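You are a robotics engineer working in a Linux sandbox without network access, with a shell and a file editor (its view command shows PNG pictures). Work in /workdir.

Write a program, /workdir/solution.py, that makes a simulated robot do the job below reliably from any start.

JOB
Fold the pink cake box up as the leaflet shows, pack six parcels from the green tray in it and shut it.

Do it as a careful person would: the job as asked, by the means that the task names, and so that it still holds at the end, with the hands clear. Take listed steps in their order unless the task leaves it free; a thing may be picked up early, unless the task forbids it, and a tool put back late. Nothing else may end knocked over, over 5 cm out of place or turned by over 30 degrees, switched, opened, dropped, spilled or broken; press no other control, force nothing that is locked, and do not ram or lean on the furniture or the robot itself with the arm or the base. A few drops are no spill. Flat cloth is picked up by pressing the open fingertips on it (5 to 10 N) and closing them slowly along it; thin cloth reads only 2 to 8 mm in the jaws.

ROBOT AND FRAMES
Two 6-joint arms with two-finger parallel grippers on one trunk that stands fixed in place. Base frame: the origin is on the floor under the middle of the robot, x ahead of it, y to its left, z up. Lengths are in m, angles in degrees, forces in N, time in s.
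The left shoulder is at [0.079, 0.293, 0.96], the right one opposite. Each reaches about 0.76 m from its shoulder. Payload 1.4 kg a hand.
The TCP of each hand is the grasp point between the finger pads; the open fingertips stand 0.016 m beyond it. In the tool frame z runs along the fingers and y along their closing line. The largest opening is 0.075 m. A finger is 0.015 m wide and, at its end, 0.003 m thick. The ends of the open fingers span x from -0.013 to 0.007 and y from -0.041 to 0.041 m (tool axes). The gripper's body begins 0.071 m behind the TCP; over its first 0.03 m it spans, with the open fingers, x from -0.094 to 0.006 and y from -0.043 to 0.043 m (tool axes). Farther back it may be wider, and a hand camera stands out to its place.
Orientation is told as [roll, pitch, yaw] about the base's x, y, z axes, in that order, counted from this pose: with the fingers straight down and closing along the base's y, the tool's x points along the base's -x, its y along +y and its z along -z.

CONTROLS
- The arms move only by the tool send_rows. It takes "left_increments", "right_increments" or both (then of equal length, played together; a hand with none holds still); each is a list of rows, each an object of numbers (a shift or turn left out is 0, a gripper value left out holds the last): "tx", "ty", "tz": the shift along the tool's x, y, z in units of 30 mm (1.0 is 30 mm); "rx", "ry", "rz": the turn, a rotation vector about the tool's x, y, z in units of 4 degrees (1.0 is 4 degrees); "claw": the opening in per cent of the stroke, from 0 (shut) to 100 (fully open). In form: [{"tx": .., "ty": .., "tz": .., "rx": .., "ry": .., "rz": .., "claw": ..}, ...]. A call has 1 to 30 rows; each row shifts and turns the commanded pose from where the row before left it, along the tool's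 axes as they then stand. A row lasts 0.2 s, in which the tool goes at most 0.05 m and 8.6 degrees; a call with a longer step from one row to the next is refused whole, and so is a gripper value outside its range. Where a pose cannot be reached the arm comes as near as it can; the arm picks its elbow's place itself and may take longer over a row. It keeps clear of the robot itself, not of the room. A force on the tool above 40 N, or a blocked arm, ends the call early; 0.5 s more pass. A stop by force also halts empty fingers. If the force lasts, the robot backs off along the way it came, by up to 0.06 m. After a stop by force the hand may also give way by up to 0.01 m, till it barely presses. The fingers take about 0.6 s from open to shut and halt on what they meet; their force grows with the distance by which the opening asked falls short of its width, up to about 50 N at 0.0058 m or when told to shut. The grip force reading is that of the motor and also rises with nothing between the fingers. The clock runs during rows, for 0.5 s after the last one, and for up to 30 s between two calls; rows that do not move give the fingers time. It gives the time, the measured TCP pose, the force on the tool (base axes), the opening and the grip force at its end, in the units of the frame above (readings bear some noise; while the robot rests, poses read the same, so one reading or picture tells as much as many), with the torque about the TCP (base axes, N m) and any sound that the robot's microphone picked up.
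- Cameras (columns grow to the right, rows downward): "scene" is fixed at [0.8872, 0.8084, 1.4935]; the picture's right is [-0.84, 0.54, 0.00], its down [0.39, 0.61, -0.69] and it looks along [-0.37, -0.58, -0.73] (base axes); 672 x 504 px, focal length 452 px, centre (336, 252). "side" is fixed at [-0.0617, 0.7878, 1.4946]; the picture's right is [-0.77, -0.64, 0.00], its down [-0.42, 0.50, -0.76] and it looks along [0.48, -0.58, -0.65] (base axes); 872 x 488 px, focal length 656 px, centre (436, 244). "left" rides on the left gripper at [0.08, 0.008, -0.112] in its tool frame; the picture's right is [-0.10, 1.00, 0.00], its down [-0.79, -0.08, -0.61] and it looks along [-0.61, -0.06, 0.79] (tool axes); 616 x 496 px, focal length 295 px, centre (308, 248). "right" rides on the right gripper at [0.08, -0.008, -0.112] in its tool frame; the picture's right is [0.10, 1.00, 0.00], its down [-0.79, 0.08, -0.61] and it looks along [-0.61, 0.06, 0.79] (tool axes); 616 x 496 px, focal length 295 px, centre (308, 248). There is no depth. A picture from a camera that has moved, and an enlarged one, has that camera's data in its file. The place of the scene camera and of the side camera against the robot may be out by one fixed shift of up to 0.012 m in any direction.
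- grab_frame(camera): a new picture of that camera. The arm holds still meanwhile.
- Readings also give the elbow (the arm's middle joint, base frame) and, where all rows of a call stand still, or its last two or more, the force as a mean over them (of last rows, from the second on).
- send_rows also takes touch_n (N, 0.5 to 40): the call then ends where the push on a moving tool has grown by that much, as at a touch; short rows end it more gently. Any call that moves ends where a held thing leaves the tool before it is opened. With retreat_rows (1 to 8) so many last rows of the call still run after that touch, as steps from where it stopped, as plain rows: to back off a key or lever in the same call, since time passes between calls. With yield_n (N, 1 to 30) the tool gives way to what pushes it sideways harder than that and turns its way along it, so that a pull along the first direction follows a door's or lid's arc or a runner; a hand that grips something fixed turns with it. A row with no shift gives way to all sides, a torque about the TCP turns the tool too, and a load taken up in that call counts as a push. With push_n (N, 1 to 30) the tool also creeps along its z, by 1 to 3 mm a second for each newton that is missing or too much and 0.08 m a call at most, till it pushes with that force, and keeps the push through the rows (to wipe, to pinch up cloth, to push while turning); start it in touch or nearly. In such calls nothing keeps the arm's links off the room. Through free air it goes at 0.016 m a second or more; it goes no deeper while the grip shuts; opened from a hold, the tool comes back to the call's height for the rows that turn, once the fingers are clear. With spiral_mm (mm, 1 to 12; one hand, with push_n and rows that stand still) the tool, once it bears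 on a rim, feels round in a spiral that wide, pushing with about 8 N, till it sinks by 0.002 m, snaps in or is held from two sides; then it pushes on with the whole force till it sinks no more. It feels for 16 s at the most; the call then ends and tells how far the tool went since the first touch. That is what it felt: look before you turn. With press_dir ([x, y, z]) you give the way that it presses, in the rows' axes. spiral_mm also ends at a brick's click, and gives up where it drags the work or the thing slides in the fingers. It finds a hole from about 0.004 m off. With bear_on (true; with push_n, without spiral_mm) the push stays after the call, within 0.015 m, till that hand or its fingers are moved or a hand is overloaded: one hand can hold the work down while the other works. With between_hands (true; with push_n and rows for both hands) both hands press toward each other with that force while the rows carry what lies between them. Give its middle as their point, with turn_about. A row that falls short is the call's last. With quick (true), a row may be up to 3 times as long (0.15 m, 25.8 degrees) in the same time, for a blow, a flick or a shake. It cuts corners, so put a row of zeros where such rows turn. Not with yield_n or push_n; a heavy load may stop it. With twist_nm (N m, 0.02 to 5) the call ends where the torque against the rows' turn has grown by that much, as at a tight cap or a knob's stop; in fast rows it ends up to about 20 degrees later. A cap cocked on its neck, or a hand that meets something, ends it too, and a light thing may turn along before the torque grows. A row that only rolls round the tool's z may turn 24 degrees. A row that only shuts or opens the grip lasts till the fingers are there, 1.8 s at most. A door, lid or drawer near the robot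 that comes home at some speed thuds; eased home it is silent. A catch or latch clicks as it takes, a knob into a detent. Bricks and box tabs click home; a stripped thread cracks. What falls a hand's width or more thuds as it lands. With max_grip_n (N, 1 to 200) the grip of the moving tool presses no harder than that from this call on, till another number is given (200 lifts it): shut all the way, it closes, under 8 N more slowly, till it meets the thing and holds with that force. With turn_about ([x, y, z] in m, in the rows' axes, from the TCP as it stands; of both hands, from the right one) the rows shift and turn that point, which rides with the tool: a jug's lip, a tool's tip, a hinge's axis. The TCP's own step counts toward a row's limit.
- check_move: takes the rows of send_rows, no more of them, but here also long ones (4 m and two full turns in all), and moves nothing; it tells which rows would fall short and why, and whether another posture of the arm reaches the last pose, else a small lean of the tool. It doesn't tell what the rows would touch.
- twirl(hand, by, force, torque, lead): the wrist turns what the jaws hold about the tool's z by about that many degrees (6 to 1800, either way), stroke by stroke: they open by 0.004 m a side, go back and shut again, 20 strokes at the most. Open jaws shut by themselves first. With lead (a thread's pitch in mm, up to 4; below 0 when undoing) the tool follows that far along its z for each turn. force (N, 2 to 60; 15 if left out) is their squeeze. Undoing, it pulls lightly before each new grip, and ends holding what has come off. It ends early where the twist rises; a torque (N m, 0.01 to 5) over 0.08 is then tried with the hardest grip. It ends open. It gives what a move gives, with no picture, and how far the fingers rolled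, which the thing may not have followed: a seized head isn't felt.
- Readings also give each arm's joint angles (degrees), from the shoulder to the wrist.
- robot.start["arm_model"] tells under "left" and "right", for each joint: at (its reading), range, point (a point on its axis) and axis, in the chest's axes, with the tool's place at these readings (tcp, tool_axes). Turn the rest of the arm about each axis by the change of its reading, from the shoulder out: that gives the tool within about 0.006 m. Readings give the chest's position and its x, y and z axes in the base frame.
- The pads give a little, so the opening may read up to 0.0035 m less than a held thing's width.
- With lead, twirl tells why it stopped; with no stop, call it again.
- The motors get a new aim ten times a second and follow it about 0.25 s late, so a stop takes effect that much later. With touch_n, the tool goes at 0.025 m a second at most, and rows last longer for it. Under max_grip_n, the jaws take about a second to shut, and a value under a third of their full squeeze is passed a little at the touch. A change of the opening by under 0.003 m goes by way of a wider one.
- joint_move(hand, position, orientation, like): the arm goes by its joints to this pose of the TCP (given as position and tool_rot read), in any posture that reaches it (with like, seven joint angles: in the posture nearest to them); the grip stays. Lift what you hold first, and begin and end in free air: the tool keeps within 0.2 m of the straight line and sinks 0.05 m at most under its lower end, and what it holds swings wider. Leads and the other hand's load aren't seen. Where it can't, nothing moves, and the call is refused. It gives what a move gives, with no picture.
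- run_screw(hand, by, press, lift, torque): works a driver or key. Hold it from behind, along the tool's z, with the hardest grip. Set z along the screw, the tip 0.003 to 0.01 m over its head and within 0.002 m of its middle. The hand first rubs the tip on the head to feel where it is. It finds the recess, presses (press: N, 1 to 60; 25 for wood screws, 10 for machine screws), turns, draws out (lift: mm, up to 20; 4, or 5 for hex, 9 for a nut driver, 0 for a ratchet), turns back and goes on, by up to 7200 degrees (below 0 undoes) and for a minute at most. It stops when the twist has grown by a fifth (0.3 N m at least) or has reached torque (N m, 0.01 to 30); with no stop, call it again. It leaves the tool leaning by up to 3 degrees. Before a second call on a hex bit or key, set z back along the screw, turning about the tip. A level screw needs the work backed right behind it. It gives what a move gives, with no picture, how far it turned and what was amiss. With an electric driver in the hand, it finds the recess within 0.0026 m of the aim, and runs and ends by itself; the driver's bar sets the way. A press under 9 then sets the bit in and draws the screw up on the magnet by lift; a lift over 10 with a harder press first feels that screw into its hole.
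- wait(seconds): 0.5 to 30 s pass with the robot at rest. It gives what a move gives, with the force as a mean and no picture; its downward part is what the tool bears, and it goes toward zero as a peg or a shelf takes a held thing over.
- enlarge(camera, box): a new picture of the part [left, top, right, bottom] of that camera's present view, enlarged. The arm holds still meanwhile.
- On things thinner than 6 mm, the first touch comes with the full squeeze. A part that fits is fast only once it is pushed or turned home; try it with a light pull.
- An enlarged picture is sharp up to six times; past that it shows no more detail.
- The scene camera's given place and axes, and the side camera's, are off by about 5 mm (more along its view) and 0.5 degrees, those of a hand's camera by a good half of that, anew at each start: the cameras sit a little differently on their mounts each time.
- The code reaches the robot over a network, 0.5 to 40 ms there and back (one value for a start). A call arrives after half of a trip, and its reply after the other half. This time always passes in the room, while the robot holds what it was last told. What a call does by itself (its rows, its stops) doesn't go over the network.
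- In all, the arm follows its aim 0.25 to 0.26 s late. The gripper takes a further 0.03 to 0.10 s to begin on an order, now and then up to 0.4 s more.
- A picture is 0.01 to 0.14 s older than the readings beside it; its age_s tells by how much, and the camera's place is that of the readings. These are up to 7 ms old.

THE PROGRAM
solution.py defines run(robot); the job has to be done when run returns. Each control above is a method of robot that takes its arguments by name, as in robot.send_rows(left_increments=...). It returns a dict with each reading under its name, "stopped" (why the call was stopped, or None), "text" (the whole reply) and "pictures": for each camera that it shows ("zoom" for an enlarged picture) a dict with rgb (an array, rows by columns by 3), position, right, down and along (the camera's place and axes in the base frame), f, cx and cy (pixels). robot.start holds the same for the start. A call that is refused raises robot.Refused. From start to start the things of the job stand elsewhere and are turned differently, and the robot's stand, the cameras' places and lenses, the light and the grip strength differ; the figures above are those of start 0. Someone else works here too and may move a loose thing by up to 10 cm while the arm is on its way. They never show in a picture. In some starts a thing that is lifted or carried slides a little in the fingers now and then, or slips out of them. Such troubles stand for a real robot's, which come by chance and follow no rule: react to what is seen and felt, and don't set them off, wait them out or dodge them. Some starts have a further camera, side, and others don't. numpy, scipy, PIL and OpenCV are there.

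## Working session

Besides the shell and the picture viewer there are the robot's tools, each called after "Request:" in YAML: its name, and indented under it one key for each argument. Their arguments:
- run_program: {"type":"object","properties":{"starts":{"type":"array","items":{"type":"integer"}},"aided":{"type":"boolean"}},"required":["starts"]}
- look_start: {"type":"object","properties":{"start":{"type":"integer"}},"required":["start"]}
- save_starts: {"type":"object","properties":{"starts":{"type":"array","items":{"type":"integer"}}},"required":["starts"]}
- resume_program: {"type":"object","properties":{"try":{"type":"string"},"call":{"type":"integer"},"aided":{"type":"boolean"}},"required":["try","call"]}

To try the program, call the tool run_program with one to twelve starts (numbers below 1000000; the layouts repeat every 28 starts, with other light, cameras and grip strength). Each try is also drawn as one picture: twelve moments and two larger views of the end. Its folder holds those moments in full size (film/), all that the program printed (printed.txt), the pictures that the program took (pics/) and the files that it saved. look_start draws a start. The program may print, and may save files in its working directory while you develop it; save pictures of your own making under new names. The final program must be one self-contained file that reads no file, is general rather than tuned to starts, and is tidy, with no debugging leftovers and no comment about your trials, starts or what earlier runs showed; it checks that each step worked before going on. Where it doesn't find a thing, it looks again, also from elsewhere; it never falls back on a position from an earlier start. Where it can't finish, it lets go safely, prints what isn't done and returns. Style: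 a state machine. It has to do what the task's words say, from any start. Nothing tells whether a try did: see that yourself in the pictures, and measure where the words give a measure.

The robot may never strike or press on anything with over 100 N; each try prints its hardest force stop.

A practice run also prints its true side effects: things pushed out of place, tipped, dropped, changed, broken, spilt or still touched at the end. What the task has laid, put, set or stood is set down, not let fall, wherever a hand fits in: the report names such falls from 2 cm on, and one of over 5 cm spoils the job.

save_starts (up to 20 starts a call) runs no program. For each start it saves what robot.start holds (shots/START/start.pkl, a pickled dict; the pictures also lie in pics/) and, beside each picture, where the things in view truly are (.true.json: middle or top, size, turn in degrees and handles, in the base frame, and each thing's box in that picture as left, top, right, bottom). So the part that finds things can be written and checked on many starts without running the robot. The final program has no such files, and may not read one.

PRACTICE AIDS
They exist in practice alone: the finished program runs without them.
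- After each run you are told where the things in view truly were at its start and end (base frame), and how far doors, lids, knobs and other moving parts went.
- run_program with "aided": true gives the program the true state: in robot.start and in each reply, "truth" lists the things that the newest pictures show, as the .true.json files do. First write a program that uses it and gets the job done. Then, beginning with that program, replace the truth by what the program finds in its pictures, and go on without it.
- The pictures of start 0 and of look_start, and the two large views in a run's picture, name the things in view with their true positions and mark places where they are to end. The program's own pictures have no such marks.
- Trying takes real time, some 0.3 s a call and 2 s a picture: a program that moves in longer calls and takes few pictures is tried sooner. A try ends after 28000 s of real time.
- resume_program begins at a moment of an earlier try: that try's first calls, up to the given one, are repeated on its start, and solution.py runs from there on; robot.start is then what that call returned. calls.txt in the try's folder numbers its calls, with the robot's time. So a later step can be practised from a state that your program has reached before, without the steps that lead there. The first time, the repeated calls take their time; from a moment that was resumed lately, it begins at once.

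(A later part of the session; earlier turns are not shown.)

```bash
cd /workdir && cat src/8_lid.py && sed -n 1,330p src/7_folds.py
```

```text
# ---------------------------------------------------------------- the lid
LID_FLEX = 12
TUCK, TUCK_FOLD = 66, 108
# The angles of the back wall and the lid: sprung open, ajar and shut.
LID_SHAPES = list(product(range(38, 79, 8), range(6, 63, 8))) + [(86, lid) for lid in range(62, 98, 3)]


def backed(pose, distance):
    return pose[0] - distance * pose[1][:, 2], pose[1]


def tuck_grip(world, angle, rest, offset, pitch, flip, tuck=TUCK):
    """The pose in which the jaws hold the edge of the tuck while the back wall is bent from its rest to this angle."""
    fold, shift = world.frames({'back': angle, 'lid': min(0.8 * (angle - rest), LID_FLEX), 'tuck': tuck})['tuck']
    across, outward, face = fold.T
    tool = about(face, pitch) @ np.column_stack([-flip * across, -flip * face, -outward])
    return fold @ mm(offset, 320, 0) + shift - tool @ TIP, tool


def lid_slope(world):
    """The angle at which the end of the open lid stands, seen from the foot of the back wall."""
    return world.angles['back'] + 0.77 * world.angles['lid']


def lid_block(world, back, lid):
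    fold, shift = world.frames({'back': back, 'lid': lid})['lid']
    return shift + fold @ mm(0, 217, 20), fold, mm(92, 81, 22)


def plan_tuck_lift(world):
    """The grip on the tuck with which to lift the lid off the table, and the angle that it gets to."""
    start = world.angles['back']
    for end in (46, 40, 35):
        motions = [(0.2 * abs(grip[1]), *map(np.array, zip(*(tuck_grip(world, angle, start, *grip) for angle in (start, end / 2, end)))), grip)
                   for grip in product((0, -35), range(-10, 41, 10), (1, -1))]
        motions = [motion for motion in motions
                   if world.room_for('left', motion[1][:1], motion[2][:1], 0.02, ['tuck'], other=[]) > 0]
        if motions and (motion := handiest(world, 'left', motions, 0.004, 0, ignore=carried_by(['back']), other=[])):
            return motion[3], end
    raise Trouble('the tuck is out of reach')


def pin_floor(mover, swept):
    """The right hand holds the floor down, clear of the rising lid and of these blocks."""
    spots = [mm(x, y, 0) for y in (0, -25) for x in (0, -40, 40)]
    anchor = plan_pin(mover.world, 'right', spots, swept + [lid_block(mover.world, 92, 14)])
    if anchor is None:
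        raise Trouble('the right hand cannot hold the floor down')
    pin(mover, 'right', anchor, 14)


def lift_lid(mover):
    """Pinch the tuck, give it its last fold, and bend the back wall up by it till a finger fits under the lid."""
    world, arm, start = mover.world, mover.arms['left'], mover.world.angles['back']
    grip, end = plan_tuck_lift(world)
    pin_floor(mover, [block for angle in (start, end / 2, end)
                      for block in arm.blocks(arm.reach(*tuck_grip(world, angle, start, *grip))[0], 0.03)])
    mover.travel('left', backed(tuck_grip(world, start, start, *grip), 0.04), 0.04)
    mover.confirm('left')
    rest = 0.6 * (end - 12)
    way = [tuck_grip(world, angle, start, *grip) for angle in np.linspace(start, end, 14)]
    back = [tuck_grip(world, angle, rest, *grip) for angle in np.linspace(end, rest, 9)]
    folding = [tuck_grip(world, start, start, *grip, tuck) for tuck in np.linspace(TUCK, TUCK_FOLD, 7)]
    world.expect('tuck', TUCK, 5)
    world.loosen_together(('back', 'lid'), list(product(range(0, 31, 2), range(0, 13, 4))))
    mover.settle('left', backed(way[0], 0.035), 0.0015, 2)
    mover.follow('left', [backed(way[0], distance) for distance in (0.022, 0.01, 0, 0)])
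    mover.follow('left', way[:1] * 3 + folding + folding[-1:] * 15, 0.)
    mover.follow('left', folding[::-1])
    mover.follow('left', way + way[-1:] * 16)
    mover.follow('left', back + back[-1:])
    mover.follow('left', back[-1:] * 3 + [backed(back[-1], distance) for distance in (0.01, 0.03, 0.05, 0.07)], 0.024)
    mover.look('left')


def behind_lid(world, back, lid, inset, gap=0.0045):
    """The point off the lid's outer face, so far in from its end."""
    fold, shift = world.frames({'back': back, 'lid': lid})['lid']
    return fold @ [0, 0.298 - inset, -gap] + shift


def raising_points(world):
    """The way of a fingertip that comes in under the end of the lid and pushes the back wall upright."""
    rest = min(lid_slope(world), 50)
    low = max(rest - 11, 3.5)
    points = [behind_lid(world, angle, 0, inset) for angle, inset in ((rest, -0.05), (low, -0.03), (low, -0.005), (low, 0.012))]
    return points + [behind_lid(world, angle, np.clip(0.5 * (angle - rest), 0, LID_FLEX), np.interp(angle, [rest, 90], [0.018, 0.03]))
                     for angle in np.linspace(low, 91, int((91 - low) / 4.5) + 1)[1:]]


def shutting_point(world, lid):
    """From there on the fingertip slides toward the middle of the lid, which leaves room for the other hand."""
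    return behind_lid(world, 90, lid, np.interp(lid, [12, 30, 60], [0.03, 0.04, 0.095]))


def tip_at(point, tool):
    return point - tool @ TIP, tool


def plan_push(world, points):
    """The handiest tool axes with which the shut fingers, coming from behind the lid, pass through these points."""
    lean = -32 * world.box_axes[:2, 1] + 12 * unit(world.box_place - world.arms['left'].points[0])[:2]
    points = np.array(points)[np.linspace(0, len(points) - 1, 7).round().astype(int)]
    motions = [(0.4 * cost, points - tool @ TIP, [tool] * len(points)) for cost, tool in stances(lean, (0, 10, 20))]
    motion = handiest(world, 'left', motions, 0, 0.003, ignore=list(PANELS))
    if motion is None:
        raise Trouble('the lid is out of reach')
    return motion[2][0]


def raise_back(mover):
    """Push the lid from behind till the back wall stands, and hold it there for the crease to set."""
    world = mover.world
    if 'right' not in mover.pins:
        pin_floor(mover, [])
    points = raising_points(world)
    tool = plan_push(world, points)
    poses = [tip_at(point, tool) for point in points]
    mover.travel('left', poses[0], 0.)
    world.loosen_together(('back', 'lid'), list(product(range(10, 59, 3), range(0, 13, 4))))
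    mover.follow('left', poses[1:])
    mover.rest(8)
    mover.follow('left', poses[:8:-1])
    unpin(mover, 'right')
    mover.park('right')


def plan_stop(world, other):
    """The tool axes with which the shut fingers of the right hand keep the box from sliding, and guide the tuck."""
    points = world.in_room([mm(0, -93, 30), mm(0, -125, 60), tuck_point(64, 35), tuck_point(64, 96), tuck_point(80, 96)])
    lean = 40 * world.box_axes[:2, 1] + 10 * unit(world.box_place - world.arms['right'].points[0])[:2]
    motions = [(0.3 * cost, [points[0] - tool @ TIP], [tool]) for cost, tool in stances(lean, (0, 10, 20))
               if world.arms['right'].reach(points - tool @ TIP, np.array([tool] * len(points)))[1].min() > 4]
    motion = motions and handiest(world, 'right', motions, 0, 0.002, other=other)
    if not motion:
        raise Trouble('the front of the box is out of reach')
    return motion[2][0]


def tuck_frame(lid, tuck):
    return panel_frames({'back': 88, 'lid': lid + 2, 'tuck': tuck})['tuck']


def tuck_point(lid, tuck):
    """Where in the box's frame a fingertip bears on the outside of the tuck."""
    fold, shift = tuck_frame(lid, tuck)
    return fold @ [0, 0.298 + np.interp(lid, [64, 80], [0.03, 0.024]), -0.0035] + shift


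def shut_lid(mover):
    """The left hand pushes the lid over and down; the right one backs the box at first, then guides the tuck in."""
    world, arm = mover.world, mover.arms['left']
    left = plan_push(world, raising_points(world) + [shutting_point(world, lid) for lid in range(18, 91, 6)])
    swept = [block for lid in (18, 40, 60, 90) for block in arm.blocks(arm.reach(*tip_at(shutting_point(world, lid), left))[0], 0)]
    right = plan_stop(world, swept + [lid_block(world, 90, lid) for lid in (30, 45, 60)])

    def on_lid(*angles):
        return [tip_at(shutting_point(world, lid), left) for lid in angles]

    def ahead(*places):
        return [tip_at(world.in_room(mm(0, *place)), right) for place in places]

    def on_tuck(lids, tucks):
        pairs = list(np.broadcast(lids, tucks))
        return mover.way_through('right', [tip_at(world.in_room(tuck_point(*pair)), right) for pair in pairs],
                                 [(np.interp(pair[1], [55, 62, 96], [0, 1, 3]) * world.box_axes @ tuck_frame(*pair)[0][:, 2], TIP)
                                  for pair in pairs])

    mover.travel('left', tip_at(raising_points(world)[0], left), 0.)
    mover.travel('right', *ahead((-115, 60)), 0.)
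    mover.confirm('right')
    mover.follow('right', ahead((-113, 45), (-110, 32), (-103, 30), (-97, 30), (-93, 30), (-93, 30)))
    mover.settle('right', *ahead((-93, 30)), 0.002, 2)
    world.move_box(world.box_place, -0.004 * world.box_axes[:, 1], 0)
    mover.follow('left', [tip_at(point, left) for point in raising_points(world)[1:]])
    mover.follow('left', on_lid(18, 24, 30, 35))
    mover.follow('left', on_lid(40, 45, 50, 55))
    mover.follow('right', ahead((-105, 35), (-125, 50), (-128, 75), (-120, 100)))
    mover.follow('left', on_lid(60, 64, 64), None, [(-2 * UP, TIP)])
    for tucks in ((35, 45, 55, 62), (70, 78), (85, 92), (96, 96)):
        mover.play({'right': on_tuck(64, tucks)})
    for lids in ((66, 68, 70), (72, 74, 76), (78, 80, 80)):
        mover.play({'left': mover.way_through('left', on_lid(*lids), [(-3 * UP, TIP)]), 'right': on_tuck(lids, 96)})
    mover.follow('right', ahead((-85, 62), (-100, 66), (-120, 75), (-145, 90)))
    mover.follow('left', on_lid(82, 84, 86, 88, 90, 90), None, [(-6 * UP, TIP)])
    mover.follow('left', on_lid(90) * 3, None, [(-9 * UP, TIP)])
    mover.rest(10)
    height = arm.pose[0][2] - on_lid(90)[0][0][2]
    mover.follow('left', [raised(on_lid(90)[0], height) for height in (0, 0.005, 0.01, 0.02, 0.04, 0.07, 0.1, 0.13)])
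    return height < 0.006


# ---------------------------------------------------------------- folding a flap with one hand
WIDE = 0.074
PIN = 23
# For each flap that lies flat at first: its length, and the stretch of its hinge that has a straight edge.
FLAPS = {'near': (0.04905, -0.068, 0.068), 'far': (0.04905, -0.068, 0.068),
         'near wing': (0.041, 0.199, 0.263), 'far wing': (0.041, -0.263, -0.199),
         'tuck': (0.04, -0.06, 0.06), 'inner': (0.0457, -0.024, 0.024)}


def fold_for(rest):
    """How far a crease must be folded, and held, to spring back to this angle."""
    return (rest + 6.2) / 0.648


class Section:
    """The plane across a crease, in which a hand with its jaws across that crease works.

    Points are (outward, up) from the hinge; with a tilt above 0 the fingers point outward. The hand may also be
    pitched along the hinge, and flipped. Its inner finger is the one on the parent panel's side.
    """

    def __init__(self, world, hinge, hand, offset, pitch, flip):
        self.world, self.hinge, self.hand, self.offset, self.pitch, self.flip = world, hinge, hand, offset, pitch, flip
        self.locate()

    def locate(self):
        parent, point, out, _ = PANELS[self.hinge]
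        fold, shift = self.world.frames()[parent]
        self.out = unit((fold @ out) * [1, 1, 0])
        self.along = cross(self.out, UP)
        self.origin = fold @ point + shift + self.offset * self.along
        self.origin[2] = TABLE + CARD / 2
        self.upright = about(self.out, self.pitch) @ np.column_stack([-self.flip * self.along, self.flip * self.out, -UP])
        self.corner = 0. if self.pitch == 0 else 0.005 if self.upright[2, 0] < 0 else -0.006

    def inner_tip(self, opening):
        return np.array([self.corner, -self.flip * opening / 2, FINGERTIP])

    def pose(self, point, tilt, opening):
        """The pose that puts the inner fingertip at this point."""
        tool = about(self.along, tilt) @ self.upright
        return self.origin + point[0] * self.out + point[1] * UP - tool @ self.inner_tip(opening), tool

    def press(self, force, opening, outer_share=0., inward=0.1):
        return -force * (UP + inward * self.out), self.inner_tip((opening + CARD) * (1 - 2 * outer_share))


def foothold(inset, tilt):
    """Where the inner fingertip stands on the parent panel."""
    return np.array([-inset, CARD / 2 + 0.003 * max(0, ray(tilt)[1])])


def nip_span(length, angle, tilt, inset):
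    """The opening at which the outer finger bears on the flap, and how far up that finger the flap's edge lies."""
    foot, outside = foothold(inset, tilt), ray(angle - 90)
    edge = length * ray(angle) + CARD / 2 * outside - foot
    opening = edge @ ray(tilt) if angle < 90 + tilt else (CARD / 2 - foot @ outside) / (ray(tilt) @ outside)
    return opening, edge @ ray(tilt + 90)


def plan_nip(world, hinge, inset, wanted):
    """The handiest section across the crease, and how far the hand can tilt in it."""
    _, first, last = FLAPS[hinge]
    tilts, options = np.r_[-4, np.linspace(1, wanted, 11)], []
    for offset, pitch, flip in product(np.linspace(first, last, 5), (0, 12, -12, 24, -24), (1, -1)):
        section = Section(world, hinge, 'left', offset, pitch, flip)
        tcps, tools = map(np.array, zip(*(section.pose(foothold(inset, t), t, 0.065) for t in tilts)))
        joints, slack = world.arms['left'].reach(tcps, tools)
        free = (slack > 5) & (np.abs(joints - joints[0]).max(1) < 2.5)
        if free[tilts < 25].all():
            free[1:] &= world.room_for('left', tcps[1:], tools[1:], 0.065, carried_by([hinge])) > 0
            count = int(np.cumprod(free).sum())
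            if count and tilts[count - 1] > 22:
                worth = (tilts[count - 1] - 0.3 * abs(pitch) + 0.4 * min(slack[:count].min(), 20)
                         - 80 * abs(offset - (first + last) / 2))
                options.append((worth, section, tilts[count - 1]))
    if not options:
        raise Trouble(f'the {hinge} flap is out of reach')
    return max(options, key=lambda option: option[0])[1:]


def nip(mover, hinge, goal):
    """Pin the parent panel with one fingertip, and fold the flap farther with the other.

    The edge of a low flap cannot slide on the finger, so the hand tilts about the pinning fingertip and carries it
    up; a flap that stands at 40 degrees or more is folded on by the jaws. From flat, it takes three nips or so.
    """
    world = mover.world
    length, start = FLAPS[hinge][0], max(world.angles[hinge], 0)
    flat, steep = start < 8, start > 36
    inset = min(0.9 * length, WIDE - 0.005 - length * ray(start)[0])
    section, most = plan_nip(world, hinge, inset, 36 if flat else 40 if steep else min(52, goal - 82))
    hand, arm = section.hand, mover.arms[section.hand]
    span, depth = nip_span(length, start, 0, inset)
    lean, share = (-2.8, 0.2) if flat else (0., 0.)

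    def carried(tilt):
        """The opening with the edge still as far up the finger as at first."""
        return inset * ray(tilt)[0] + np.sqrt(max(length ** 2 - (max(depth, 0) + inset * ray(tilt)[1]) ** 2, 0))

    def over(height, opening=WIDE):
        return section.pose(foothold(inset, 0) + [0, height], lean, opening)

    def follow(*rows, **options):
        mover.follow(hand, *rows, insist=True, **options)

    edge = length * ray(start)[1]
    mover.travel(hand, over(edge + 0.012), WIDE)
    mover.confirm(hand)
    if abs(max(world.angles[hinge], 0) - start) > 6:
        return
    section.locate()
    world.loosen(hinge, max(start - 6, 0), 36 if flat else 110)
    mover.settle(hand, over(edge + 0.008), 0.0012, 2)
    descent = [over(height) for height in np.linspace(edge + 0.008, 0.003, int(edge / 0.012) + 2)[1:]]
    follow(descent + [over(0)] * 3, None, [section.press(force, WIDE, share, 0) for force in [0] * (len(descent) + 1) + [5, 10]])
    tilts = np.linspace(0, most, int(most / 4.5) + 2)
    if steep:
        upright = nip_span(length, min(goal, 90), 0, inset)[0] - 0.001
        openings = np.linspace(WIDE, upright, 7)[1:]
        follow([over(0, held(openings, k)) for k in range(7)], openings, [section.press(16, opening) for opening in openings])
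        angles = np.r_[np.linspace(90, 100, len(tilts)), np.linspace(100, goal, max(int((goal - 100) / 4), 0) + 2)[1:]]
        tilts = np.r_[tilts, [most] * (len(angles) - len(tilts))]
        spans = np.array([nip_span(length, min(angle, goal), tilt, inset)[0] for angle, tilt in zip(angles, tilts)])
        for part in np.array_split(np.arange(len(tilts)), 3):
            follow([section.pose(foothold(inset, tilts[k]), tilts[k], spans[k]) for k in part], spans[part] - 0.0015,
                   [section.press(PIN, spans[k]) for k in part])
    else:
        follow([over(0, span - 0.001)] * 5, [span - 0.016],
               [section.press(force, span, share) for force in (13, 13, 13, 16, 19)], max_grip_n=9)
        spans = np.array([carried(tilt) for tilt in tilts]) + arm.opening - span
        for part in np.array_split(np.arange(len(tilts)), 1 if flat else 2):
            follow([section.pose(foothold(inset, tilts[k]), tilts[k], spans[k]) for k in part], [spans[part[-1]] - 0.007],
                   [section.press(PIN, spans[k]) for k in part], max_grip_n=13 if flat else 7)
    if not flat:
        mover.rest(6 if goal > 130 and steep else 3)
    openings = np.r_[arm.opening, np.linspace(arm.opening, WIDE, int((WIDE - arm.opening) / 0.011) + 2)]
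    tilts = np.linspace(most, 10, int(most / 8) + 2)[1:]
    follow([section.pose(foothold(inset, most), most, opening) for opening in openings]
           + [section.pose(foothold(inset, t) + [0, 0.003 * k], t, WIDE) for k, t in enumerate(tilts)]
           + [section.pose([-inset, height], 10, WIDE) for height in (0.035, 0.065)],
           openings, [section.press(force, opening, 0, 0) for force, opening in
                      [*zip(np.linspace(12, 7, len(openings)), openings), (4, WIDE), (0, WIDE)]], max_grip_n=200)
    if arm.opening < 0.06 or arm.pose[0][2] < TABLE + 0.05:
        raise Trouble(f'the hand has not come free of the {hinge} flap')
    look_across(mover, section, (-0.14, -0.12, -0.1, -0.08) if flat else (-0.07, -0.05, -0.09) if steep else (-0.01, 0.01, -0.03))


def look_across(mover, section, places):
    """Look at a flap from the first of these places across its crease that the hand reaches."""
    for outward in places:
        if mover.arms[section.hand].reach(*section.pose([outward, 0.085], 10, 0))[1] > 4:
            mover.travel(section.hand, section.pose([outward, 0.085], 10, 0), 0.)
            break
    mover.look(section.hand)


def fold_flap(mover, hinge, rest, least):
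    """Nip a flap till it rests at the least angle; a stubborn one is allowed to fall short by a little."""
    world, goal, firm_nips = mover.world, fold_for(rest), 0
    for _ in range(10):
        before = world.angles[hinge]
        if before > least - 2 * max(firm_nips - 1, 0):
            return world.expect(hinge, before, 2)
        nip(mover, hinge, goal)
        if before > 36 and world.angles[hinge] > 72:
            goal, firm_nips = goal + 0.8 * (fold_for(rest) - fold_for(world.angles[hinge])), firm_nips + 1
    raise Trouble(f'the {hinge} flap does not stay up')


# ---------------------------------------------------------------- folding with both hands
def lowest_tip(tool):
    """The corner of the shut fingertips that comes down first."""
    return mm(*(np.clip(-tool[2, :2] * 12, -1, 1) * [5.5, 2.5]), 16)


def plan_pin(world, hand, spots, other):
    """The pose in which the shut fingers best hold the card down at one of these spots of the box."""
    away = unit(world.box_place - world.arms[hand].points[0])[:2]
    motions = []
    for spot in spots:
        point = np.r_[world.in_room(spot)[:2], TABLE + CARD]
        motions += [(0.3 * cost, [point + 0.004 * UP - tool @ lowest_tip(tool)], [tool])
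                    for cost, tool in stances(25 * away, (0, 14, 28), range(-180, 180, 20))]
    for berth in (0.03, 0.008):
        if motion := handiest(world, hand, motions, 0, 0.003, other=other, berth=berth):
            return motion[1][0] - 0.004 * UP, motion[2][0]
    return None


def pin(mover, hand, pose, force):
    mover.travel(hand, raised(pose, 0.02), 0.)
    pose, = mover.confirm(hand, pose)
    mover.pins[hand] = pose, force
    mover.follow(hand, [raised(pose, height) for height in (0.013, 0.007, 0.002)] + [pose] * 3, None,
                 [(-part * force * UP, lowest_tip(pose[1])) for part in (0, 0, 0, 0.2, 0.6, 1)])
    return pose


def unpin(mover, hand, rise=0.04):
    pose, force = mover.pins.pop(hand)
    mover.follow(hand, [pose] * 2 + [raised(pose, height) for height in (0.005, *np.arange(0.02, rise + 0.001, 0.02))], None,
                 [(-part * force * UP, lowest_tip(pose[1])) for part in (0.5, 0)])


def ear_grip(world, ear, angle, flip, pitch, lead=0):
    """The pose in which the jaws hold the upper edge of an ear of an upright wall, or stand askew by a lead."""
    wall, hinge, out, outline = PANELS[ear]
    fold, shift = world.frames({wall: 91, ear: angle})[ear]
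    along = unit((world.frames({wall: 91, ear: angle + lead})[ear][0] @ out) * [1, 1, 0])
    tool = about(cross(along, UP), pitch) @ np.column_stack([flip * along, flip * cross(along, UP), -UP])
    return fold @ (hinge + 0.045 * out + [0.127 * np.sign(outline[0, 0]), 0, 0]) + shift - tool @ TIP, tool


def ear_limit(flip, pitch):
    """The angle of an ear at which the finger that holds it meets the wall."""
    reach = 0.038 - 0.017 * np.tan(np.radians(pitch + (41 if flip > 0 else 0)))
    return 175 - np.degrees(np.arctan2(0.0075, reach))


def plan_ear(world, ear):
    """The grip that turns an ear the farthest (flip, pitch, lead), the angle that it gets to, and the other hand's pin."""
    arm, start = world.arms['left'], world.angles[ear]
    spots = [mm(x, y, 0) for x, y in ((-62, -165), (0, -165), (62, -165), (-62, -115), (62, -115))]
    for most, flip in product((157, 150, 143, 136), (-1, 1) if ear.startswith('near') else (1, -1)):
        motions = []
        for pitch, lead in product((0, 10, -10, 20, -20), (0, 12, 24)):
            end = min(most, ear_limit(flip, pitch))
            poses = [ear_grip(world, ear, angle, flip, pitch) for angle in np.linspace(start + lead, end, 7)]
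            tcps, tools = map(np.array, zip(ear_grip(world, ear, start, flip, pitch, lead), *poses))
            motions.append((0.3 * abs(pitch) + 0.5 * lead + most - end, tcps, tools, flip, pitch, lead, end))
        if motion := handiest(world, 'left', motions, 0.004, 0, ignore=[ear, PANELS[ear][0]], other=[]):
            swept = [block for joints in arm.reach(*motion[1:3])[0] for block in arm.blocks(joints, 0.03)]
            if anchor := plan_pin(world, 'right', spots, swept):
                return *motion[3:], anchor
    raise Trouble(f'the {ear} is out of reach')


def turn_ear(mover, ear):
    """Pinch an ear and turn it about its crease, past the right angle and back; the other hand holds the box."""
    world = mover.world
    flip, pitch, lead, end, anchor = plan_ear(world, ear)
    mover.travel('left', raised(ear_grip(world, ear, world.angles[ear], flip, pitch, lead), 0.04), 0.032 + lead / 2000)
    pin(mover, 'right', anchor, 14)
    world.loosen(ear, world.angles[ear] - 16, world.angles[ear] + 16)
    mover.confirm('left')
    start, rest = world.angles[ear], min(89, 0.565 * (end - 13.5) + 10)
    first = ear_grip(world, ear, start, flip, pitch, lead)
    out, back = ([ear_grip(world, ear, angle, flip, pitch) for angle in np.linspace(a, b, int(abs(b - a) / 8) + 2)]
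                 for a, b in ((start + lead, end), (end, rest)))
    world.loosen(ear, -30, 130)
    mover.settle('left', raised(first, 0.035), 0.002, 2)
    mover.follow('left', [raised(first, height) for height in (0.022, 0.01, 0, 0)])
    mover.follow('left', [between(first, out[0], share) for share in (0.3, 0.6, 1, 1)], 0.)
    mover.follow('left', out + out[-1:] * 18 + back + back[-1:])
    mover.follow('left', back[-1:] * 3 + [raised(back[-1], height) for height in (0.01, 0.03, 0.05)], 0.024)
    unpin(mover, 'right')
    mover.park('right')
    if not mover.glance('left'):
        raise Trouble('the box is not where it was')
    world.expect(ear, world.angles[ear], 4)


# ---------------------------------------------------------------- the front wall
LATCHED = 90, 84, 96
# The angles of the front wall, its rim and the inner wall: as lifted, half rolled, rolled but loose, and fast.
FRONT_SHAPES = ([(front, 8, 10) for front in range(0, 55, 6)] + [(70, 65, 70), (80, 70, 85), LATCHED]
                + [(front, *roll) for front in range(14, 63, 8) for roll in ((22, 8), (40, 12), (55, 18), (45, 40), (52, 60))])


def lifting_steps():
    """The outer finger goes under the raised edge of the inner wall and carries the whole front up.

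    Each step is the inner fingertip's place, the tilt, the opening, the force, and the share of the outer finger.
    """
    def step(tip, force=(0, 0)):
        return tip - 0.045 * ray(-28), -28, 0.045, np.array(force, float), 1.

    steps = [step(mm(*tip)) for tip in ((116, 28), (110, 14), (107, 6), (106, 2.5), (106, 2))]
    steps += [step(mm(out, 2), (-push, 0)) for out, push in ((100, 1), (95, 2), (93, 3), (93, 3))]
    for angle in np.r_[3, 6, 10:95:6]:
        force = 2 * ray(angle + 90) - np.interp(angle, [30, 70], [3, 0]) * ray(angle)
        steps.append(step(np.interp(angle, [40, 90], [0.093, 0.084]) * ray(angle), force))
    return steps + steps[-1:] * 8 + [step(mm(*tip)) for tip in ((20, 86), (45, 80), (70, 75), (88, 82), (95, 100))]


def rolling_steps(tilt):
    """The inner finger pushes the front up and rolls the inner wall over, while the outer one backs the wall.

    It bears close to the rim, so that the rim folds ahead of the inner crease.
    """
    top, radius = np.array([0, 0.0491]), 0.027
    steps = [(np.array([out, up]), tilt, 0., np.zeros(2), 0.) for out, up in ((0.1, 0.085), (0.1, 0.055))]
    for angle in range(36, 90, 9):
        steps.append(((top[1] + radius) * ray(angle) + 0.0045 * ray(angle - 90), tilt, 0., 2.5 * ray(angle + 90), 0.))
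    for angle in np.r_[90:187:8, 186, 186]:
        tip = top + radius * ray(angle) + np.interp(angle, [90, 180], [0.0045, CARD / 2]) * ray(angle - 90)
        backing = np.interp(angle, [90, 114, 162, 186], [0.006, 0.02, 0.02, 0.008])
        force = np.array([np.interp(angle, [130, 186], [-4, -2]), 7 * ray(angle)[0]])
        steps.append((tip, tilt, (backing - tip[0]) / ray(tilt)[0], force, 0.))
    return steps


def propping_steps(tilt):
    """A front that has been rolled before needs only to be pushed upright."""
    steps = [(mm(75, up), tilt, 0., np.zeros(2), 0.) for up in (85, 50, 24)]
    return steps + [(0.04 * ray(angle) + 0.003 * ray(angle - 90), tilt, 0., 2 * ray(angle + 90), 0.) for angle in range(20, 91, 7)]


def combing_steps(tilt):
    """Astride the front wall, the inner finger takes the inner wall down and the jaws shut it against the wall."""
    steps = [(mm(-35, up), tilt, 0.056, np.array([-press / 4, -press]), 0.) for up, press in ((85, 0), (62, 0), (48, 0), (40, 2), (35, 4), (35, 4))]
    steps += [(mm(-37, 34), part * tilt, 0.062, np.array([0., -4]), 0.) for part in (0.73, 0.46, 0.23, 0)]
    return steps + [(mm(out, up), 0, (backing - out) / 1000, np.array([0., -press]), 0.) for out, up, backing, press in (
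        (-35, 31, 20, 4), (-35, 29, 10, 4), (-34, 26, 3, 4), (-32, 22, 2, 3), (-27, 18, 2, 2), (-22, 16, 2, 0),
        (-17, 16, 1.5, 0), (-12, 16.5, 0.5, 0), (-8, 17, -1, 0), (-8, 17, -3.5, 0), (-8, 17, -3.5, 0))]


def pressing_steps(tilt):
    """The shut fingers press the rim down, so that the tabs sink into their slots."""
    return [(mm(-10, up), tilt, 0., np.array([0., -press]), 0.)
            for up, press in ((75, 0), (66, 0), (60, 0), (56, 0), (53, 5), (53, 10), (52, 15), (52, 20), (52, 25))]


class Stroke:
    """A hand's steps in a section across a wall, and how well they suit the arm."""

    def __init__(self, world, wall, hand, steps, offset, pitch, flip):
```

```bash
cd /workdir && cat src/4_sight.py
```

```text
# ---------------------------------------------------------------- seeing
HINGES = [name for name in PANELS if name != 'floor']
# The state that the pictures keep up to date: errors of both arms and of the scene camera, the box's
# turn and place, the angles of its creases, and the play in the arm at the latest picture.
ERRORS = {'left': slice(0, 48), 'right': slice(48, 96)}
SCENE, BOX, CREASES, PLAY = slice(96, 102), slice(102, 108), slice(108, 122), slice(122, 128)
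STATES = 128
WIDE_REACHES = (12, 12, 8, 8, 5, 5, 3, 3, 3)
Edges = namedtuple('Edges', 'owner points pixels normals flat cut banded')
OTHER = {'left': 'right', 'right': 'left'}


def sample(image, pixels):
    pixels = (np.atleast_3d(pixels) if pixels.ndim > 2 else pixels[None]).astype(np.float32) - 0.5
    return cv2.remap(image, pixels[..., 0], pixels[..., 1], cv2.INTER_LINEAR, borderMode=cv2.BORDER_REPLICATE)


def blurred(image, width):
    return cv2.GaussianBlur(image, (0, 0), width)


class View:
    """A picture, and where its camera stood."""

    def __init__(self, world, camera, picture):
        self.world, self.arm = world, world.arms.get(camera)
        self.rgb, self.f = picture['rgb'], picture['f']
        self.centre = np.array([picture['cx'], picture['cy']])
        self.given = camera_pose(picture)
        self.log = np.log(self.rgb.astype(np.float32) + 25)
        self.pinkness = np.clip(self.log[..., 2] - self.log[..., 1], -0.3, 0.08)
        self.magenta = self.log @ np.float32([1, -2, 1])
        self.locate()
        self.hidden = self.behind_robot()

    def locate(self):
        """Update the camera's true pose, and how it turns and shifts with the state."""
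        state, slopes = self.world.state, np.zeros((6, STATES))
        if self.arm is None:
            self.axes, self.place = turn(state[SCENE][:3]) @ self.given[1], self.given[0] + state[SCENE][3:]
            slopes[:, SCENE] = np.eye(6)
        else:
            arm, first = self.arm, ERRORS[self.arm.name].start
            place, axes = arm.corrected(*self.given)
            tcp, tool, points, joint_axes, links = arm.true_chain(arm.joints)
            mount, play = arm.errors[MOUNT], state[PLAY]
            place, axes = place + tool @ mount[3:], turn(tool @ mount[:3]) @ axes
            self.place = tcp + turn(play[:3]) @ (place - tcp) + play[3:]
            self.axes = turn(play[:3]) @ axes
            for i, torque in enumerate(arm.weight_torques(arm.joints)):
                k = first + 6 * i
                slopes[:3, k:k + 3] = slopes[3:, k + 3:k + 6] = links[i]
                slopes[3:, k:k + 3] = cross(links[i].T, place - points[i]).T
                slopes[:, first + SAG.start + i] = torque * np.r_[joint_axes[i], cross(joint_axes[i], place - points[i])]
            k = first + MOUNT.start
            slopes[:3, k:k + 3] = slopes[3:, k + 3:k + 6] = tool
            slopes[:, PLAY] = np.eye(6)
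            slopes[3:, PLAY.start:PLAY.start + 3] = cross(np.eye(3), place - tcp).T
        self.slopes = slopes

    def depth(self, points):
        return (points - self.place) @ self.axes[:, 2]

    def project(self, points):
        seen = (points - self.place) @ self.axes
        return self.centre + self.f * seen[..., :2] / np.maximum(seen[..., 2:], 0.004)

    def on_level(self, pixels, height):
        """Where the rays of these pixels meet a level plane."""
        rays = np.concatenate([(pixels - self.centre) / self.f, np.ones_like(pixels[..., :1])], -1) @ self.axes.T
        return self.place + rays * (height - self.place[2]) / np.minimum(rays[..., 2:], -1e-3)

    def pixel_slopes(self, points, normals):
        """Pixels that the points move along the normals for each metre in the room."""
        seen = (points - self.place) @ self.axes
        slope = np.column_stack([normals, -(normals * seen[:, :2]).sum(1) / seen[:, 2]]) * self.f / seen[:, 2:]
        return slope @ self.axes.T

    @cached_property
    def bands(self):
        """How much each pixel looks like the grey cut edge of the card, seen against more card."""
        magenta = np.clip(self.magenta, -0.05, 0.35)
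        return (blurred(magenta, 5) - blurred(magenta, 1.5)) / 0.05

    def edge_match(self, reach):
        """A function that scores edge points: by the band there, or by how much more like card it is inside than outside."""
        cardness = blurred(self.pinkness / 0.2 + self.log[..., 2] / 2 + np.clip(self.magenta, -0.15, 0.25) / 0.6, 0.43 * reach)
        bands = cv2.dilate(self.bands, np.ones((int(reach) // 2 * 2 + 1,) * 2))

        def match(pixels, normals, banded):
            contrast = sample(cardness, pixels - reach * normals) - sample(cardness, pixels + reach * normals)
            return (np.clip(np.where(banded, sample(bands, pixels), contrast), -0.1, 1) - 0.3).sum(-1)

        return match

    def area_match(self, shrink=4):
        """A function that scores panels by the pink, less the other colours, that they cover (in pixels)."""
        pink = np.clip((blurred(self.magenta, 1.5) - 0.08) / 0.1, -1, 1)
        pink[self.hidden | (self.rgb[..., 1] > 245) | (self.magenta < -0.45)] = 0
        height, width = np.array(pink.shape) // shrink
        pink = cv2.resize(pink[:height * shrink, :width * shrink], (width, height), interpolation=cv2.INTER_AREA)
        return lambda frames: shrink ** 2 * (pink * self.silhouette(frames, shrink)).sum()

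    def silhouette(self, frames, shrink=1):
        """Which pixels these panels cover, in a picture made smaller by this factor."""
        mask = np.zeros(np.array(self.hidden.shape) // shrink, np.uint8)
        for name, (fold, shift) in frames.items():
            corners = PANELS[name][3] @ fold[:, :2].T + shift
            depths = self.depth(corners) - 0.02
            if depths.min() < 0:
                corners = np.array([point for a, b, da, db in zip(corners, np.roll(corners, -1, 0), depths, np.roll(depths, -1))
                                    for point in [a] * int(da > 0) + ([a + (b - a) * da / (da - db)] if da * db < 0 else [])])
            if len(corners):
                cv2.fillPoly(mask, [np.round(16 * (self.project(corners) / shrink - 0.5)).astype(np.int32)], 1, shift=4)
        return mask

    def behind_robot(self):
        mask = np.zeros(self.rgb.shape[:2], np.uint8)
        for arm in self.world.arms.values():
            for body in arm.bodies()[:4 if arm is self.arm else None]:
                if (self.depth(body) > 0.02).all() or arm is self.arm:
                    corners = np.clip(self.project(body), -5000, 5000).astype(np.int32)
                    cv2.fillConvexPoly(mask, cv2.convexHull(corners), 1)
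        return cv2.dilate(mask, np.ones((13, 13))) > 0

    def shows(self, points):
        """Which of the points lie in the picture and not behind the robot."""
        pixels, (height, width) = self.project(points), self.hidden.shape
        shown = (self.depth(points) > 0.03) & (pixels > 3).all(1) & (pixels < [width - 3, height - 3]).all(1)
        shown[shown] = ~self.hidden[pixels[shown, 1].astype(int), pixels[shown, 0].astype(int)]
        return shown


class World:
    """What is known of the arms' errors and of the box; every picture refines it (a Kalman filter)."""

    def __init__(self, start):
        self.state, self.cover = np.zeros(STATES), np.zeros((STATES, STATES))
        self.arms = {name: Arm(name, start, self.state[part]) for name, part in ERRORS.items()}
        for name, part in ERRORS.items():
            self.cover[part, part] = self.arms[name].error_spread()
        self.doubt(SCENE, [np.radians(0.6)] * 3 + [0.01] * 3)
        self.doubt(BOX, [1e-3] * 3 + [1e-4] * 3)
        self.doubt(CREASES, [0.3] * len(HINGES))
        self.state[BOX.stop - 1] = TABLE + CARD / 2
        self.blocks, self.loose = {}, {}

    def doubt(self, part, spread):
        self.cover[part, part] += np.diag(np.square(spread))

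    def box_may_move(self, distance, degrees):
        self.doubt(BOX, [0, 0, np.radians(degrees), distance, distance, 0])

    def expect(self, hinge, angle, spread):
        k = CREASES.start + HINGES.index(hinge)
        self.state[k], self.cover[k], self.cover[:, k] = angle, 0, 0
        self.cover[k, k] = spread ** 2
        self.loose = {hinges: ballot for hinges, ballot in self.loose.items() if hinge not in hinges}

    def loosen(self, hinge, least, most):
        self.loosen_together([hinge], np.arange(least, most + 0.1, 2)[:, None])

    def loosen_together(self, hinges, options):
        """From now on, the pictures vote on which of these sets of angles the creases have."""
        options = np.array(options, float)
        for hinge, angles in zip(hinges, options.T):
            self.expect(hinge, np.median(angles), 30)
        self.loose[tuple(hinges)] = options, np.zeros(len(options))

    @property
    def angles(self):
        return dict(zip(HINGES, self.state[CREASES]))

    @property
    def box_axes(self):
        tilt_x, tilt_y, yaw = self.state[BOX][:3]
        return turn([tilt_x, tilt_y, 0]) @ turn([0, 0, yaw])

    @property
    def box_place(self):
        return self.state[BOX][3:].copy()

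    @property
    def box_lie(self):
        """The box's x, y and turn on the table."""
        return np.array([*self.box_place[:2], np.degrees(self.state[BOX][2])])

    @box_lie.setter
    def box_lie(self, lie):
        self.state[BOX][2:5] = np.radians(lie[2]), lie[0], lie[1]

    def move_box(self, pivot, shift, degrees):
        place = pivot + about(UP, degrees) @ (self.box_place - pivot) + shift
        self.box_lie = *place[:2], self.box_lie[2] + degrees

    def outline(self, panels=tuple(PANELS)):
        """The corners of these panels in the room."""
        return np.vstack([PANELS[name][3] @ fold[:, :2].T + shift for name, (fold, shift) in self.frames().items() if name in panels])

    def in_room(self, points):
        return self.box_place + np.asarray(points) @ self.box_axes.T

    def in_box(self, points):
        return (np.asarray(points) - self.box_place) @ self.box_axes

    def frames(self, angles=None):
        axes, place = self.box_axes, self.box_place
        return {name: (axes @ fold, place + axes @ shift)
                for name, (fold, shift) in panel_frames(angles or self.angles).items()}

    def gaps(self, points, ignore=(), angles=None):
        """How far the points are from the table and the things on it."""
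        gaps = points[..., 2] - TABLE - CARD
        for name, (fold, shift) in self.frames(angles).items():
            outline = PANELS[name][3]
            if name not in ignore and (outline @ fold[2, :2]).max() + shift[2] > TABLE + 0.006:
                low, high = np.r_[outline.min(0), -CARD / 2], np.r_[outline.max(0), CARD / 2]
                gaps = np.minimum(gaps, gap_to_block((points - shift) @ fold, low, high))
        for place, axes, half in self.blocks.values():
            gaps = np.minimum(gaps, gap_to_block((points - place) @ axes, -half, half))
        return gaps

    def room_for(self, hand, tcps, tools, opening, ignore=(), angles=None, other=None, berth=0.008, rough=False):
        """For each pose of a hand, the room that it has to spare; below 0 it comes too near to something.

        The other arm is given a berth. It counts where it stands, unless blocks are given in its stead.
        """
        skin, needed = (values[::13 if rough else 1] for values in hand_skin(opening))
        points = tcps[:, None] + skin @ np.swapaxes(tools, 1, 2)
        spare = (self.gaps(points, ignore, angles) - needed).min(1)
        other = self.arms[OTHER[hand]].blocks() if other is None else other
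        if other:
            spine = self.arms[hand].spine(self.arms[hand].reach(tcps, tools)[0])
            points, needed = np.hstack([points, spine]), np.r_[needed, [LINK] * spine.shape[1]] + berth
            low, high = points.min((0, 1)), points.max((0, 1))
            for place, axes, half in other:
                if gap_to_block(place, low, high) < np.linalg.norm(half) + 0.08:
                    spare = np.minimum(spare, (gap_to_block((points - place) @ axes, -half, half) - needed).min(1))
        return spare

    def edges(self, view, frames, which=None):
        """Those of the edge points that the view should show.

        Against the table an edge is an outline: one that points up shows its white cut, and counts at the far face of
        the card, the others at the near one. Against more card, only the band of a cut edge is to be seen.
        """
        index = np.arange(len(EDGE_OWNER)) if which is None else np.flatnonzero(which)
        owner, kind = EDGE_OWNER[index], EDGE_KIND[index]
        folds, shifts = (np.array(v)[owner] for v in zip(*frames.values()))
        points = np.einsum('nij,nj->ni', folds, EDGE_PLACE[index]) + shifts
        outward, face = np.einsum('nij,nj->ni', folds, EDGE_NORMAL[index]), folds[:, :, 2]
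        rays = (view.place - points) / np.linalg.norm(view.place - points, axis=1, keepdims=True)
        facing = (rays * face).sum(1)
        cut = (outward[:, 2] > 0.35) & ((rays * outward).sum(1) > 0.25)
        pixels = view.project(points)
        along = view.project(points + 1e-4 * cross(face, outward)) - pixels
        normals = along[:, ::-1] * [1, -1] / (np.linalg.norm(along, axis=1, keepdims=True) + 1e-12)
        normals *= np.where((normals * (view.project(points + 1e-4 * outward) - pixels)).sum(1) < 0, -1, 1)[:, None]
        card = view.silhouette(frames)
        beyond, within = (sample(card, np.clip(pixels + side * normals, -9, 9999))[0] > 0 for side in (4, -4))
        banded = cut & (kind == 'cut') & beyond & within
        points = points + face * (np.where(cut == (facing > 0), -CARD / 2, CARD / 2) * ~banded)[:, None]
        seen = view.shows(points) & (banded | (~beyond | (kind == 'slot')) & (np.abs(facing) > 0.1))
        for k, (name, (fold, shift)) in enumerate(frames.items()):
            eye, ends = (view.place - shift) @ fold, (points - shift) @ fold
            through = seen & (owner != k) & (ends[:, 2] * eye[2] < 0)
            if through.any():
                share = ends[through, 2:] / (ends[through, 2:] - eye[2])
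                seen[through] = ~inside(PANELS[name][3], ends[through] + share * (eye - ends[through]))
        return Edges(owner[seen], points[seen], view.project(points[seen]), normals[seen], face[seen, 2] > 0.97, cut[seen], banded[seen])

    def edge_slopes(self, view, frames, points, normals, owner):
        """How far the edge points move along their pixel normals with each part of the state."""
        pull = view.pixel_slopes(points, normals)
        slopes = -np.hstack([cross(points - view.place, pull), pull]) @ view.slopes
        slopes[:, BOX] = np.hstack([cross(points - self.box_place, pull), pull])
        for index, name in enumerate(PANELS):
            mine = owner == index
            while PANELS[name][0] and mine.any():
                (fold, shift), (parent, hinge, out, _) = frames[name], PANELS[name]
                motion = cross(fold @ cross(out, UP), points[mine] - fold @ hinge - shift)
                slopes[mine, CREASES.start + HINGES.index(name)] = np.radians((motion * pull[mine]).sum(1))
                name = parent
        return slopes

    def fresh_play(self):
        self.state[PLAY], self.cover[PLAY], self.cover[:, PLAY] = 0, 0, 0
        self.doubt(PLAY, [np.radians(0.12)] * 3 + [0.0004] * 3)

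    def fit_box(self, view, reaches):
        """Lay the model's edges on those in the picture. Returns the share found and the number looked for."""
        self.fresh_play()
        before, known = self.state.copy(), np.linalg.inv(self.cover)
        coarse, fine = blurred(view.pinkness, 2) / 0.02, blurred(view.pinkness, 1) / 0.025
        blue, magenta = blurred(view.log[..., 2], 0.7) / 0.05, blurred(np.clip(view.magenta, -0.2, 0.3), 1) / 0.04
        for reach in reaches:
            view.locate()
            frames = self.frames()
            edges = self.edges(view, frames)
            if len(edges.points) < 20:
                self.state[:] = before
                return 0., len(edges.points)
            offsets, strengths = np.select(
                [edges.banded, edges.flat, edges.cut, True],
                [find_steps(image, edges.pixels, edges.normals, reach, image is view.bands)
                 for image in (view.bands, *((coarse, coarse) if reach > 6 else (blue, fine)), magenta)])
            slopes = self.edge_slopes(view, frames, edges.points, edges.normals, edges.owner)
            trust, step = np.clip(strengths, 0, 1), np.zeros(STATES)
            for _ in range(5):
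                misses = offsets - slopes @ step
                weights = trust / (1 + (4 * misses / reach) ** 2) ** 2 / (reach / 2.5) ** 2
                information = known + slopes.T @ (slopes * weights[:, None])
                step = np.linalg.solve(information, slopes.T @ (weights * offsets) - known @ (self.state - before))
            self.state += step
        self.cover = np.linalg.inv(information)
        self.cover = (self.cover + self.cover.T) / 2
        view.locate()
        return np.mean((np.abs(misses) < 1.2 + 0.0003 * view.f / view.depth(edges.points)) & (trust > 0.5)), len(misses)

    def search_place(self, view, distance, degrees):
        """Try places and turns of the box for the best match with the picture."""
        edges = self.edges(view, self.frames(), ~edges_of(carried_by(self.unseen())))
        if len(edges.points) < 20:
            return
        points, normals, banded = (v[::1 + len(v) // 150] for v in (edges.points, edges.normals, edges.banded))
        match = view.edge_match(max(3, 0.09 * distance * view.f / np.median(view.depth(points))))
        steps, middle, best = np.linspace(-distance, distance, 21), points.mean(0), (-np.inf,)
        shifts = np.stack(np.meshgrid(steps, steps, [0.]), -1).reshape(-1, 3)
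        for yaw in np.linspace(-degrees, degrees, 11):
            turned = middle + (points - middle) @ about(UP, yaw).T
            scores = (match(view.project(turned + shifts[:, None]), normals, banded)
                      - 8 * np.linalg.norm(shifts, axis=1) / distance - 8 * abs(yaw) / degrees)
            if scores.max() > best[0]:
                best = scores.max(), shifts[scores.argmax()], yaw
        self.move_box(middle, *best[1:])

    def unseen(self):
        return [hinge for hinges, (_, votes) in self.loose.items() if not votes.any() for hinge in hinges]

    def search_creases(self, view):
        """Add the picture's votes for the angles of the loose creases."""
        edge_match, area_match, unseen = view.edge_match(3), view.area_match(), self.unseen()
        for hinges, (options, votes) in list(self.loose.items()):
            mine, votes = edges_of(carried_by(hinges)), votes.copy()
            scale = (np.median(view.depth(self.outline(carried_by(hinges)))) / view.f) ** 2 / 6e-5
            for k, option in enumerate(options):
                frames = self.frames({**self.angles, **dict(zip(hinges, option))})
                edges = self.edges(view, frames, mine)
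                votes[k] += scale * area_match(frames) + (edge_match(edges.pixels, edges.normals, edges.banded)[0] if len(edges.pixels) else 0)
            if np.ptp(votes) > 3:
                best = options[votes.argmax()]
                if hinges[0] in unseen or np.abs(best - [self.angles[hinge] for hinge in hinges]).max() > 5:
                    for hinge, angle in zip(hinges, best):
                        self.expect(hinge, angle, 4)
                self.loose[hinges] = options, votes - votes.max()

    def study(self, view, distance=0.02, reaches=(8, 5, 5, 3, 3, 3), askew=0):
        """Learn from a picture where the box is, within this distance of where it was. Returns False if it is not there."""
        before = best = self.state.copy(), self.cover.copy(), dict(self.loose)
        needed, counts = 0.42, []
        for search in sorted({0, min(distance, 0.02), distance}):
            self.recall(view, *before)
            self.doubt(CREASES, [0.5] * len(HINGES))
            if askew:
                self.aim_roughly(view, askew)
            if search > 0.02:
                self.search_place(view, search, 200 * search)
            if search:
                self.search_place(view, 0.02, 5)
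            if distance:
                self.box_may_move(0.004, 1.5)
            self.search_creases(view)
            share, count = self.fit_box(view, reaches)
            counts.append(count)
            if share > needed and count > 30:
                best, needed = (self.state.copy(), self.cover.copy(), dict(self.loose)), share + 0.06
            if needed > 0.9:
                break
        self.recall(view, *best)
        return best is not before or counts[0] <= 30

    def recall(self, view, state, cover, loose):
        self.state[:], self.cover, self.loose = state, cover.copy(), dict(loose)
        view.locate()

    def aim_roughly(self, view, degrees):
        """Turn a camera of uncertain aim till the card's outline falls on pink."""
        pinkness, edges = blurred(view.pinkness, 2.5), self.edges(view, self.frames())
        rays = np.column_stack([(edges.pixels - view.centre) / view.f, np.ones(len(edges.pixels))])
        steps = np.radians(np.arange(-degrees, degrees + 0.1))

        def score(change):
            turned = rays @ turn(change)
            moved = view.centre + view.f * turned[:, :2] / turned[:, 2:]
            return (sample(pinkness, moved - 4 * edges.normals) - sample(pinkness, moved + 4 * edges.normals)).sum()

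        if len(rays) > 20:
            best = max(((a, b, c) for a in steps for b in steps for c in np.radians([-3, 0, 3])), key=score)
            self.measure(view.slopes[:3], view.axes @ best, np.radians(1.5))
            view.locate()

    def measure(self, slopes, misses, spread):
        gain = self.cover @ slopes.T @ np.linalg.inv(slopes @ self.cover @ slopes.T + spread ** 2 * np.eye(len(misses)))
        self.state += gain @ misses
        self.cover = self.cover - gain @ slopes @ self.cover

    def fit_fingertips(self, view):
        """Find the open fingertips in a hand's own picture: they tell how its camera is mounted."""
        arm, found = view.arm, 0
        grey = blurred(view.log.mean(2), 0.8)
        for side in (1, -1):
            self.fresh_play()
            view.locate()
            tcp, tool = arm.pose
            corners = (mm((5, 7.2, -10), (5, 2.7, 15), (5, 2, 16), (5, 0.4, 16), (4, 0, 16), (-6, 0, 16), (-18, 0, 3))
                       + [0, arm.opening / 2, 0]) * [1, side, 1]
            pixels = view.project(tcp + corners @ tool.T)
            line = np.vstack([np.linspace(a, b, n + 2)[1:-1] for a, b, n in zip(pixels, pixels[1:], (10, 2, 4, 2, 6, 4))])
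            normals = np.vstack([[unit([(b - a)[1], (a - b)[0]])] * n
                                 for a, b, n in zip(pixels, pixels[1:], (10, 2, 4, 2, 6, 4))]) * -side
            shift = np.zeros(2)
            for reach, pitch in ((24, 1), (1.5, 0.125)):
                shifts = shift + np.stack(np.meshgrid(*[np.arange(-reach, reach + 0.01, pitch)] * 2), -1).reshape(-1, 2)
                moved = line + shifts[:, None]
                contrast = sample(grey, moved + normals) - sample(grey, moved - normals)
                score = np.minimum(contrast, 0.25 if pitch == 1 else 9).mean(1)
                shift = shifts[score.argmax()]
            if np.percentile(contrast[score.argmax()], 15) > 0.15:
                apex = np.repeat([tcp + tool @ corners[2]], 2, 0)
                pull = view.pixel_slopes(apex, np.eye(2))
                slopes, k = np.zeros((2, STATES)), ERRORS[arm.name].start + MOUNT.start
                slopes[:, k:k + 6] = -np.hstack([cross(apex - view.place, pull) @ tool, pull @ tool])
                self.measure(slopes, shift, 0.5)
                found += 1
        view.locate()
        return found


def edges_of(panels):
    return np.isin(EDGE_OWNER, [index for index, name in enumerate(PANELS) if name in panels])


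def gap_to_block(points, low, high):
    beyond = np.maximum(low - points, points - high)
    return np.linalg.norm(np.maximum(beyond, 0), axis=-1) + np.minimum(beyond.max(-1), 0)


def find_steps(image, pixels, normals, reach, peaks=False):
    """Along each normal, how far off the image falls most steeply (or peaks), and by how much."""
    steps = np.arange(-reach, reach + 0.1, 0.5)
    profile = sample(image, pixels[:, None] + steps[:, None] * normals[:, None])
    falls, steps = profile[:, 1:-1] if peaks else profile[:, :-2] - profile[:, 2:], steps[1:-1]
    best = np.clip((falls * np.exp(-0.5 * (steps / reach) ** 2)).argmax(1), 1, len(steps) - 2)
    left, middle, right = (falls[np.arange(len(best)), best + k] for k in (-1, 0, 1))
    between = np.clip(0.5 * (left - right) / np.minimum(left - 2 * middle + right, -1e-9), -1, 1)
    return steps[best] + 0.5 * between, middle
```

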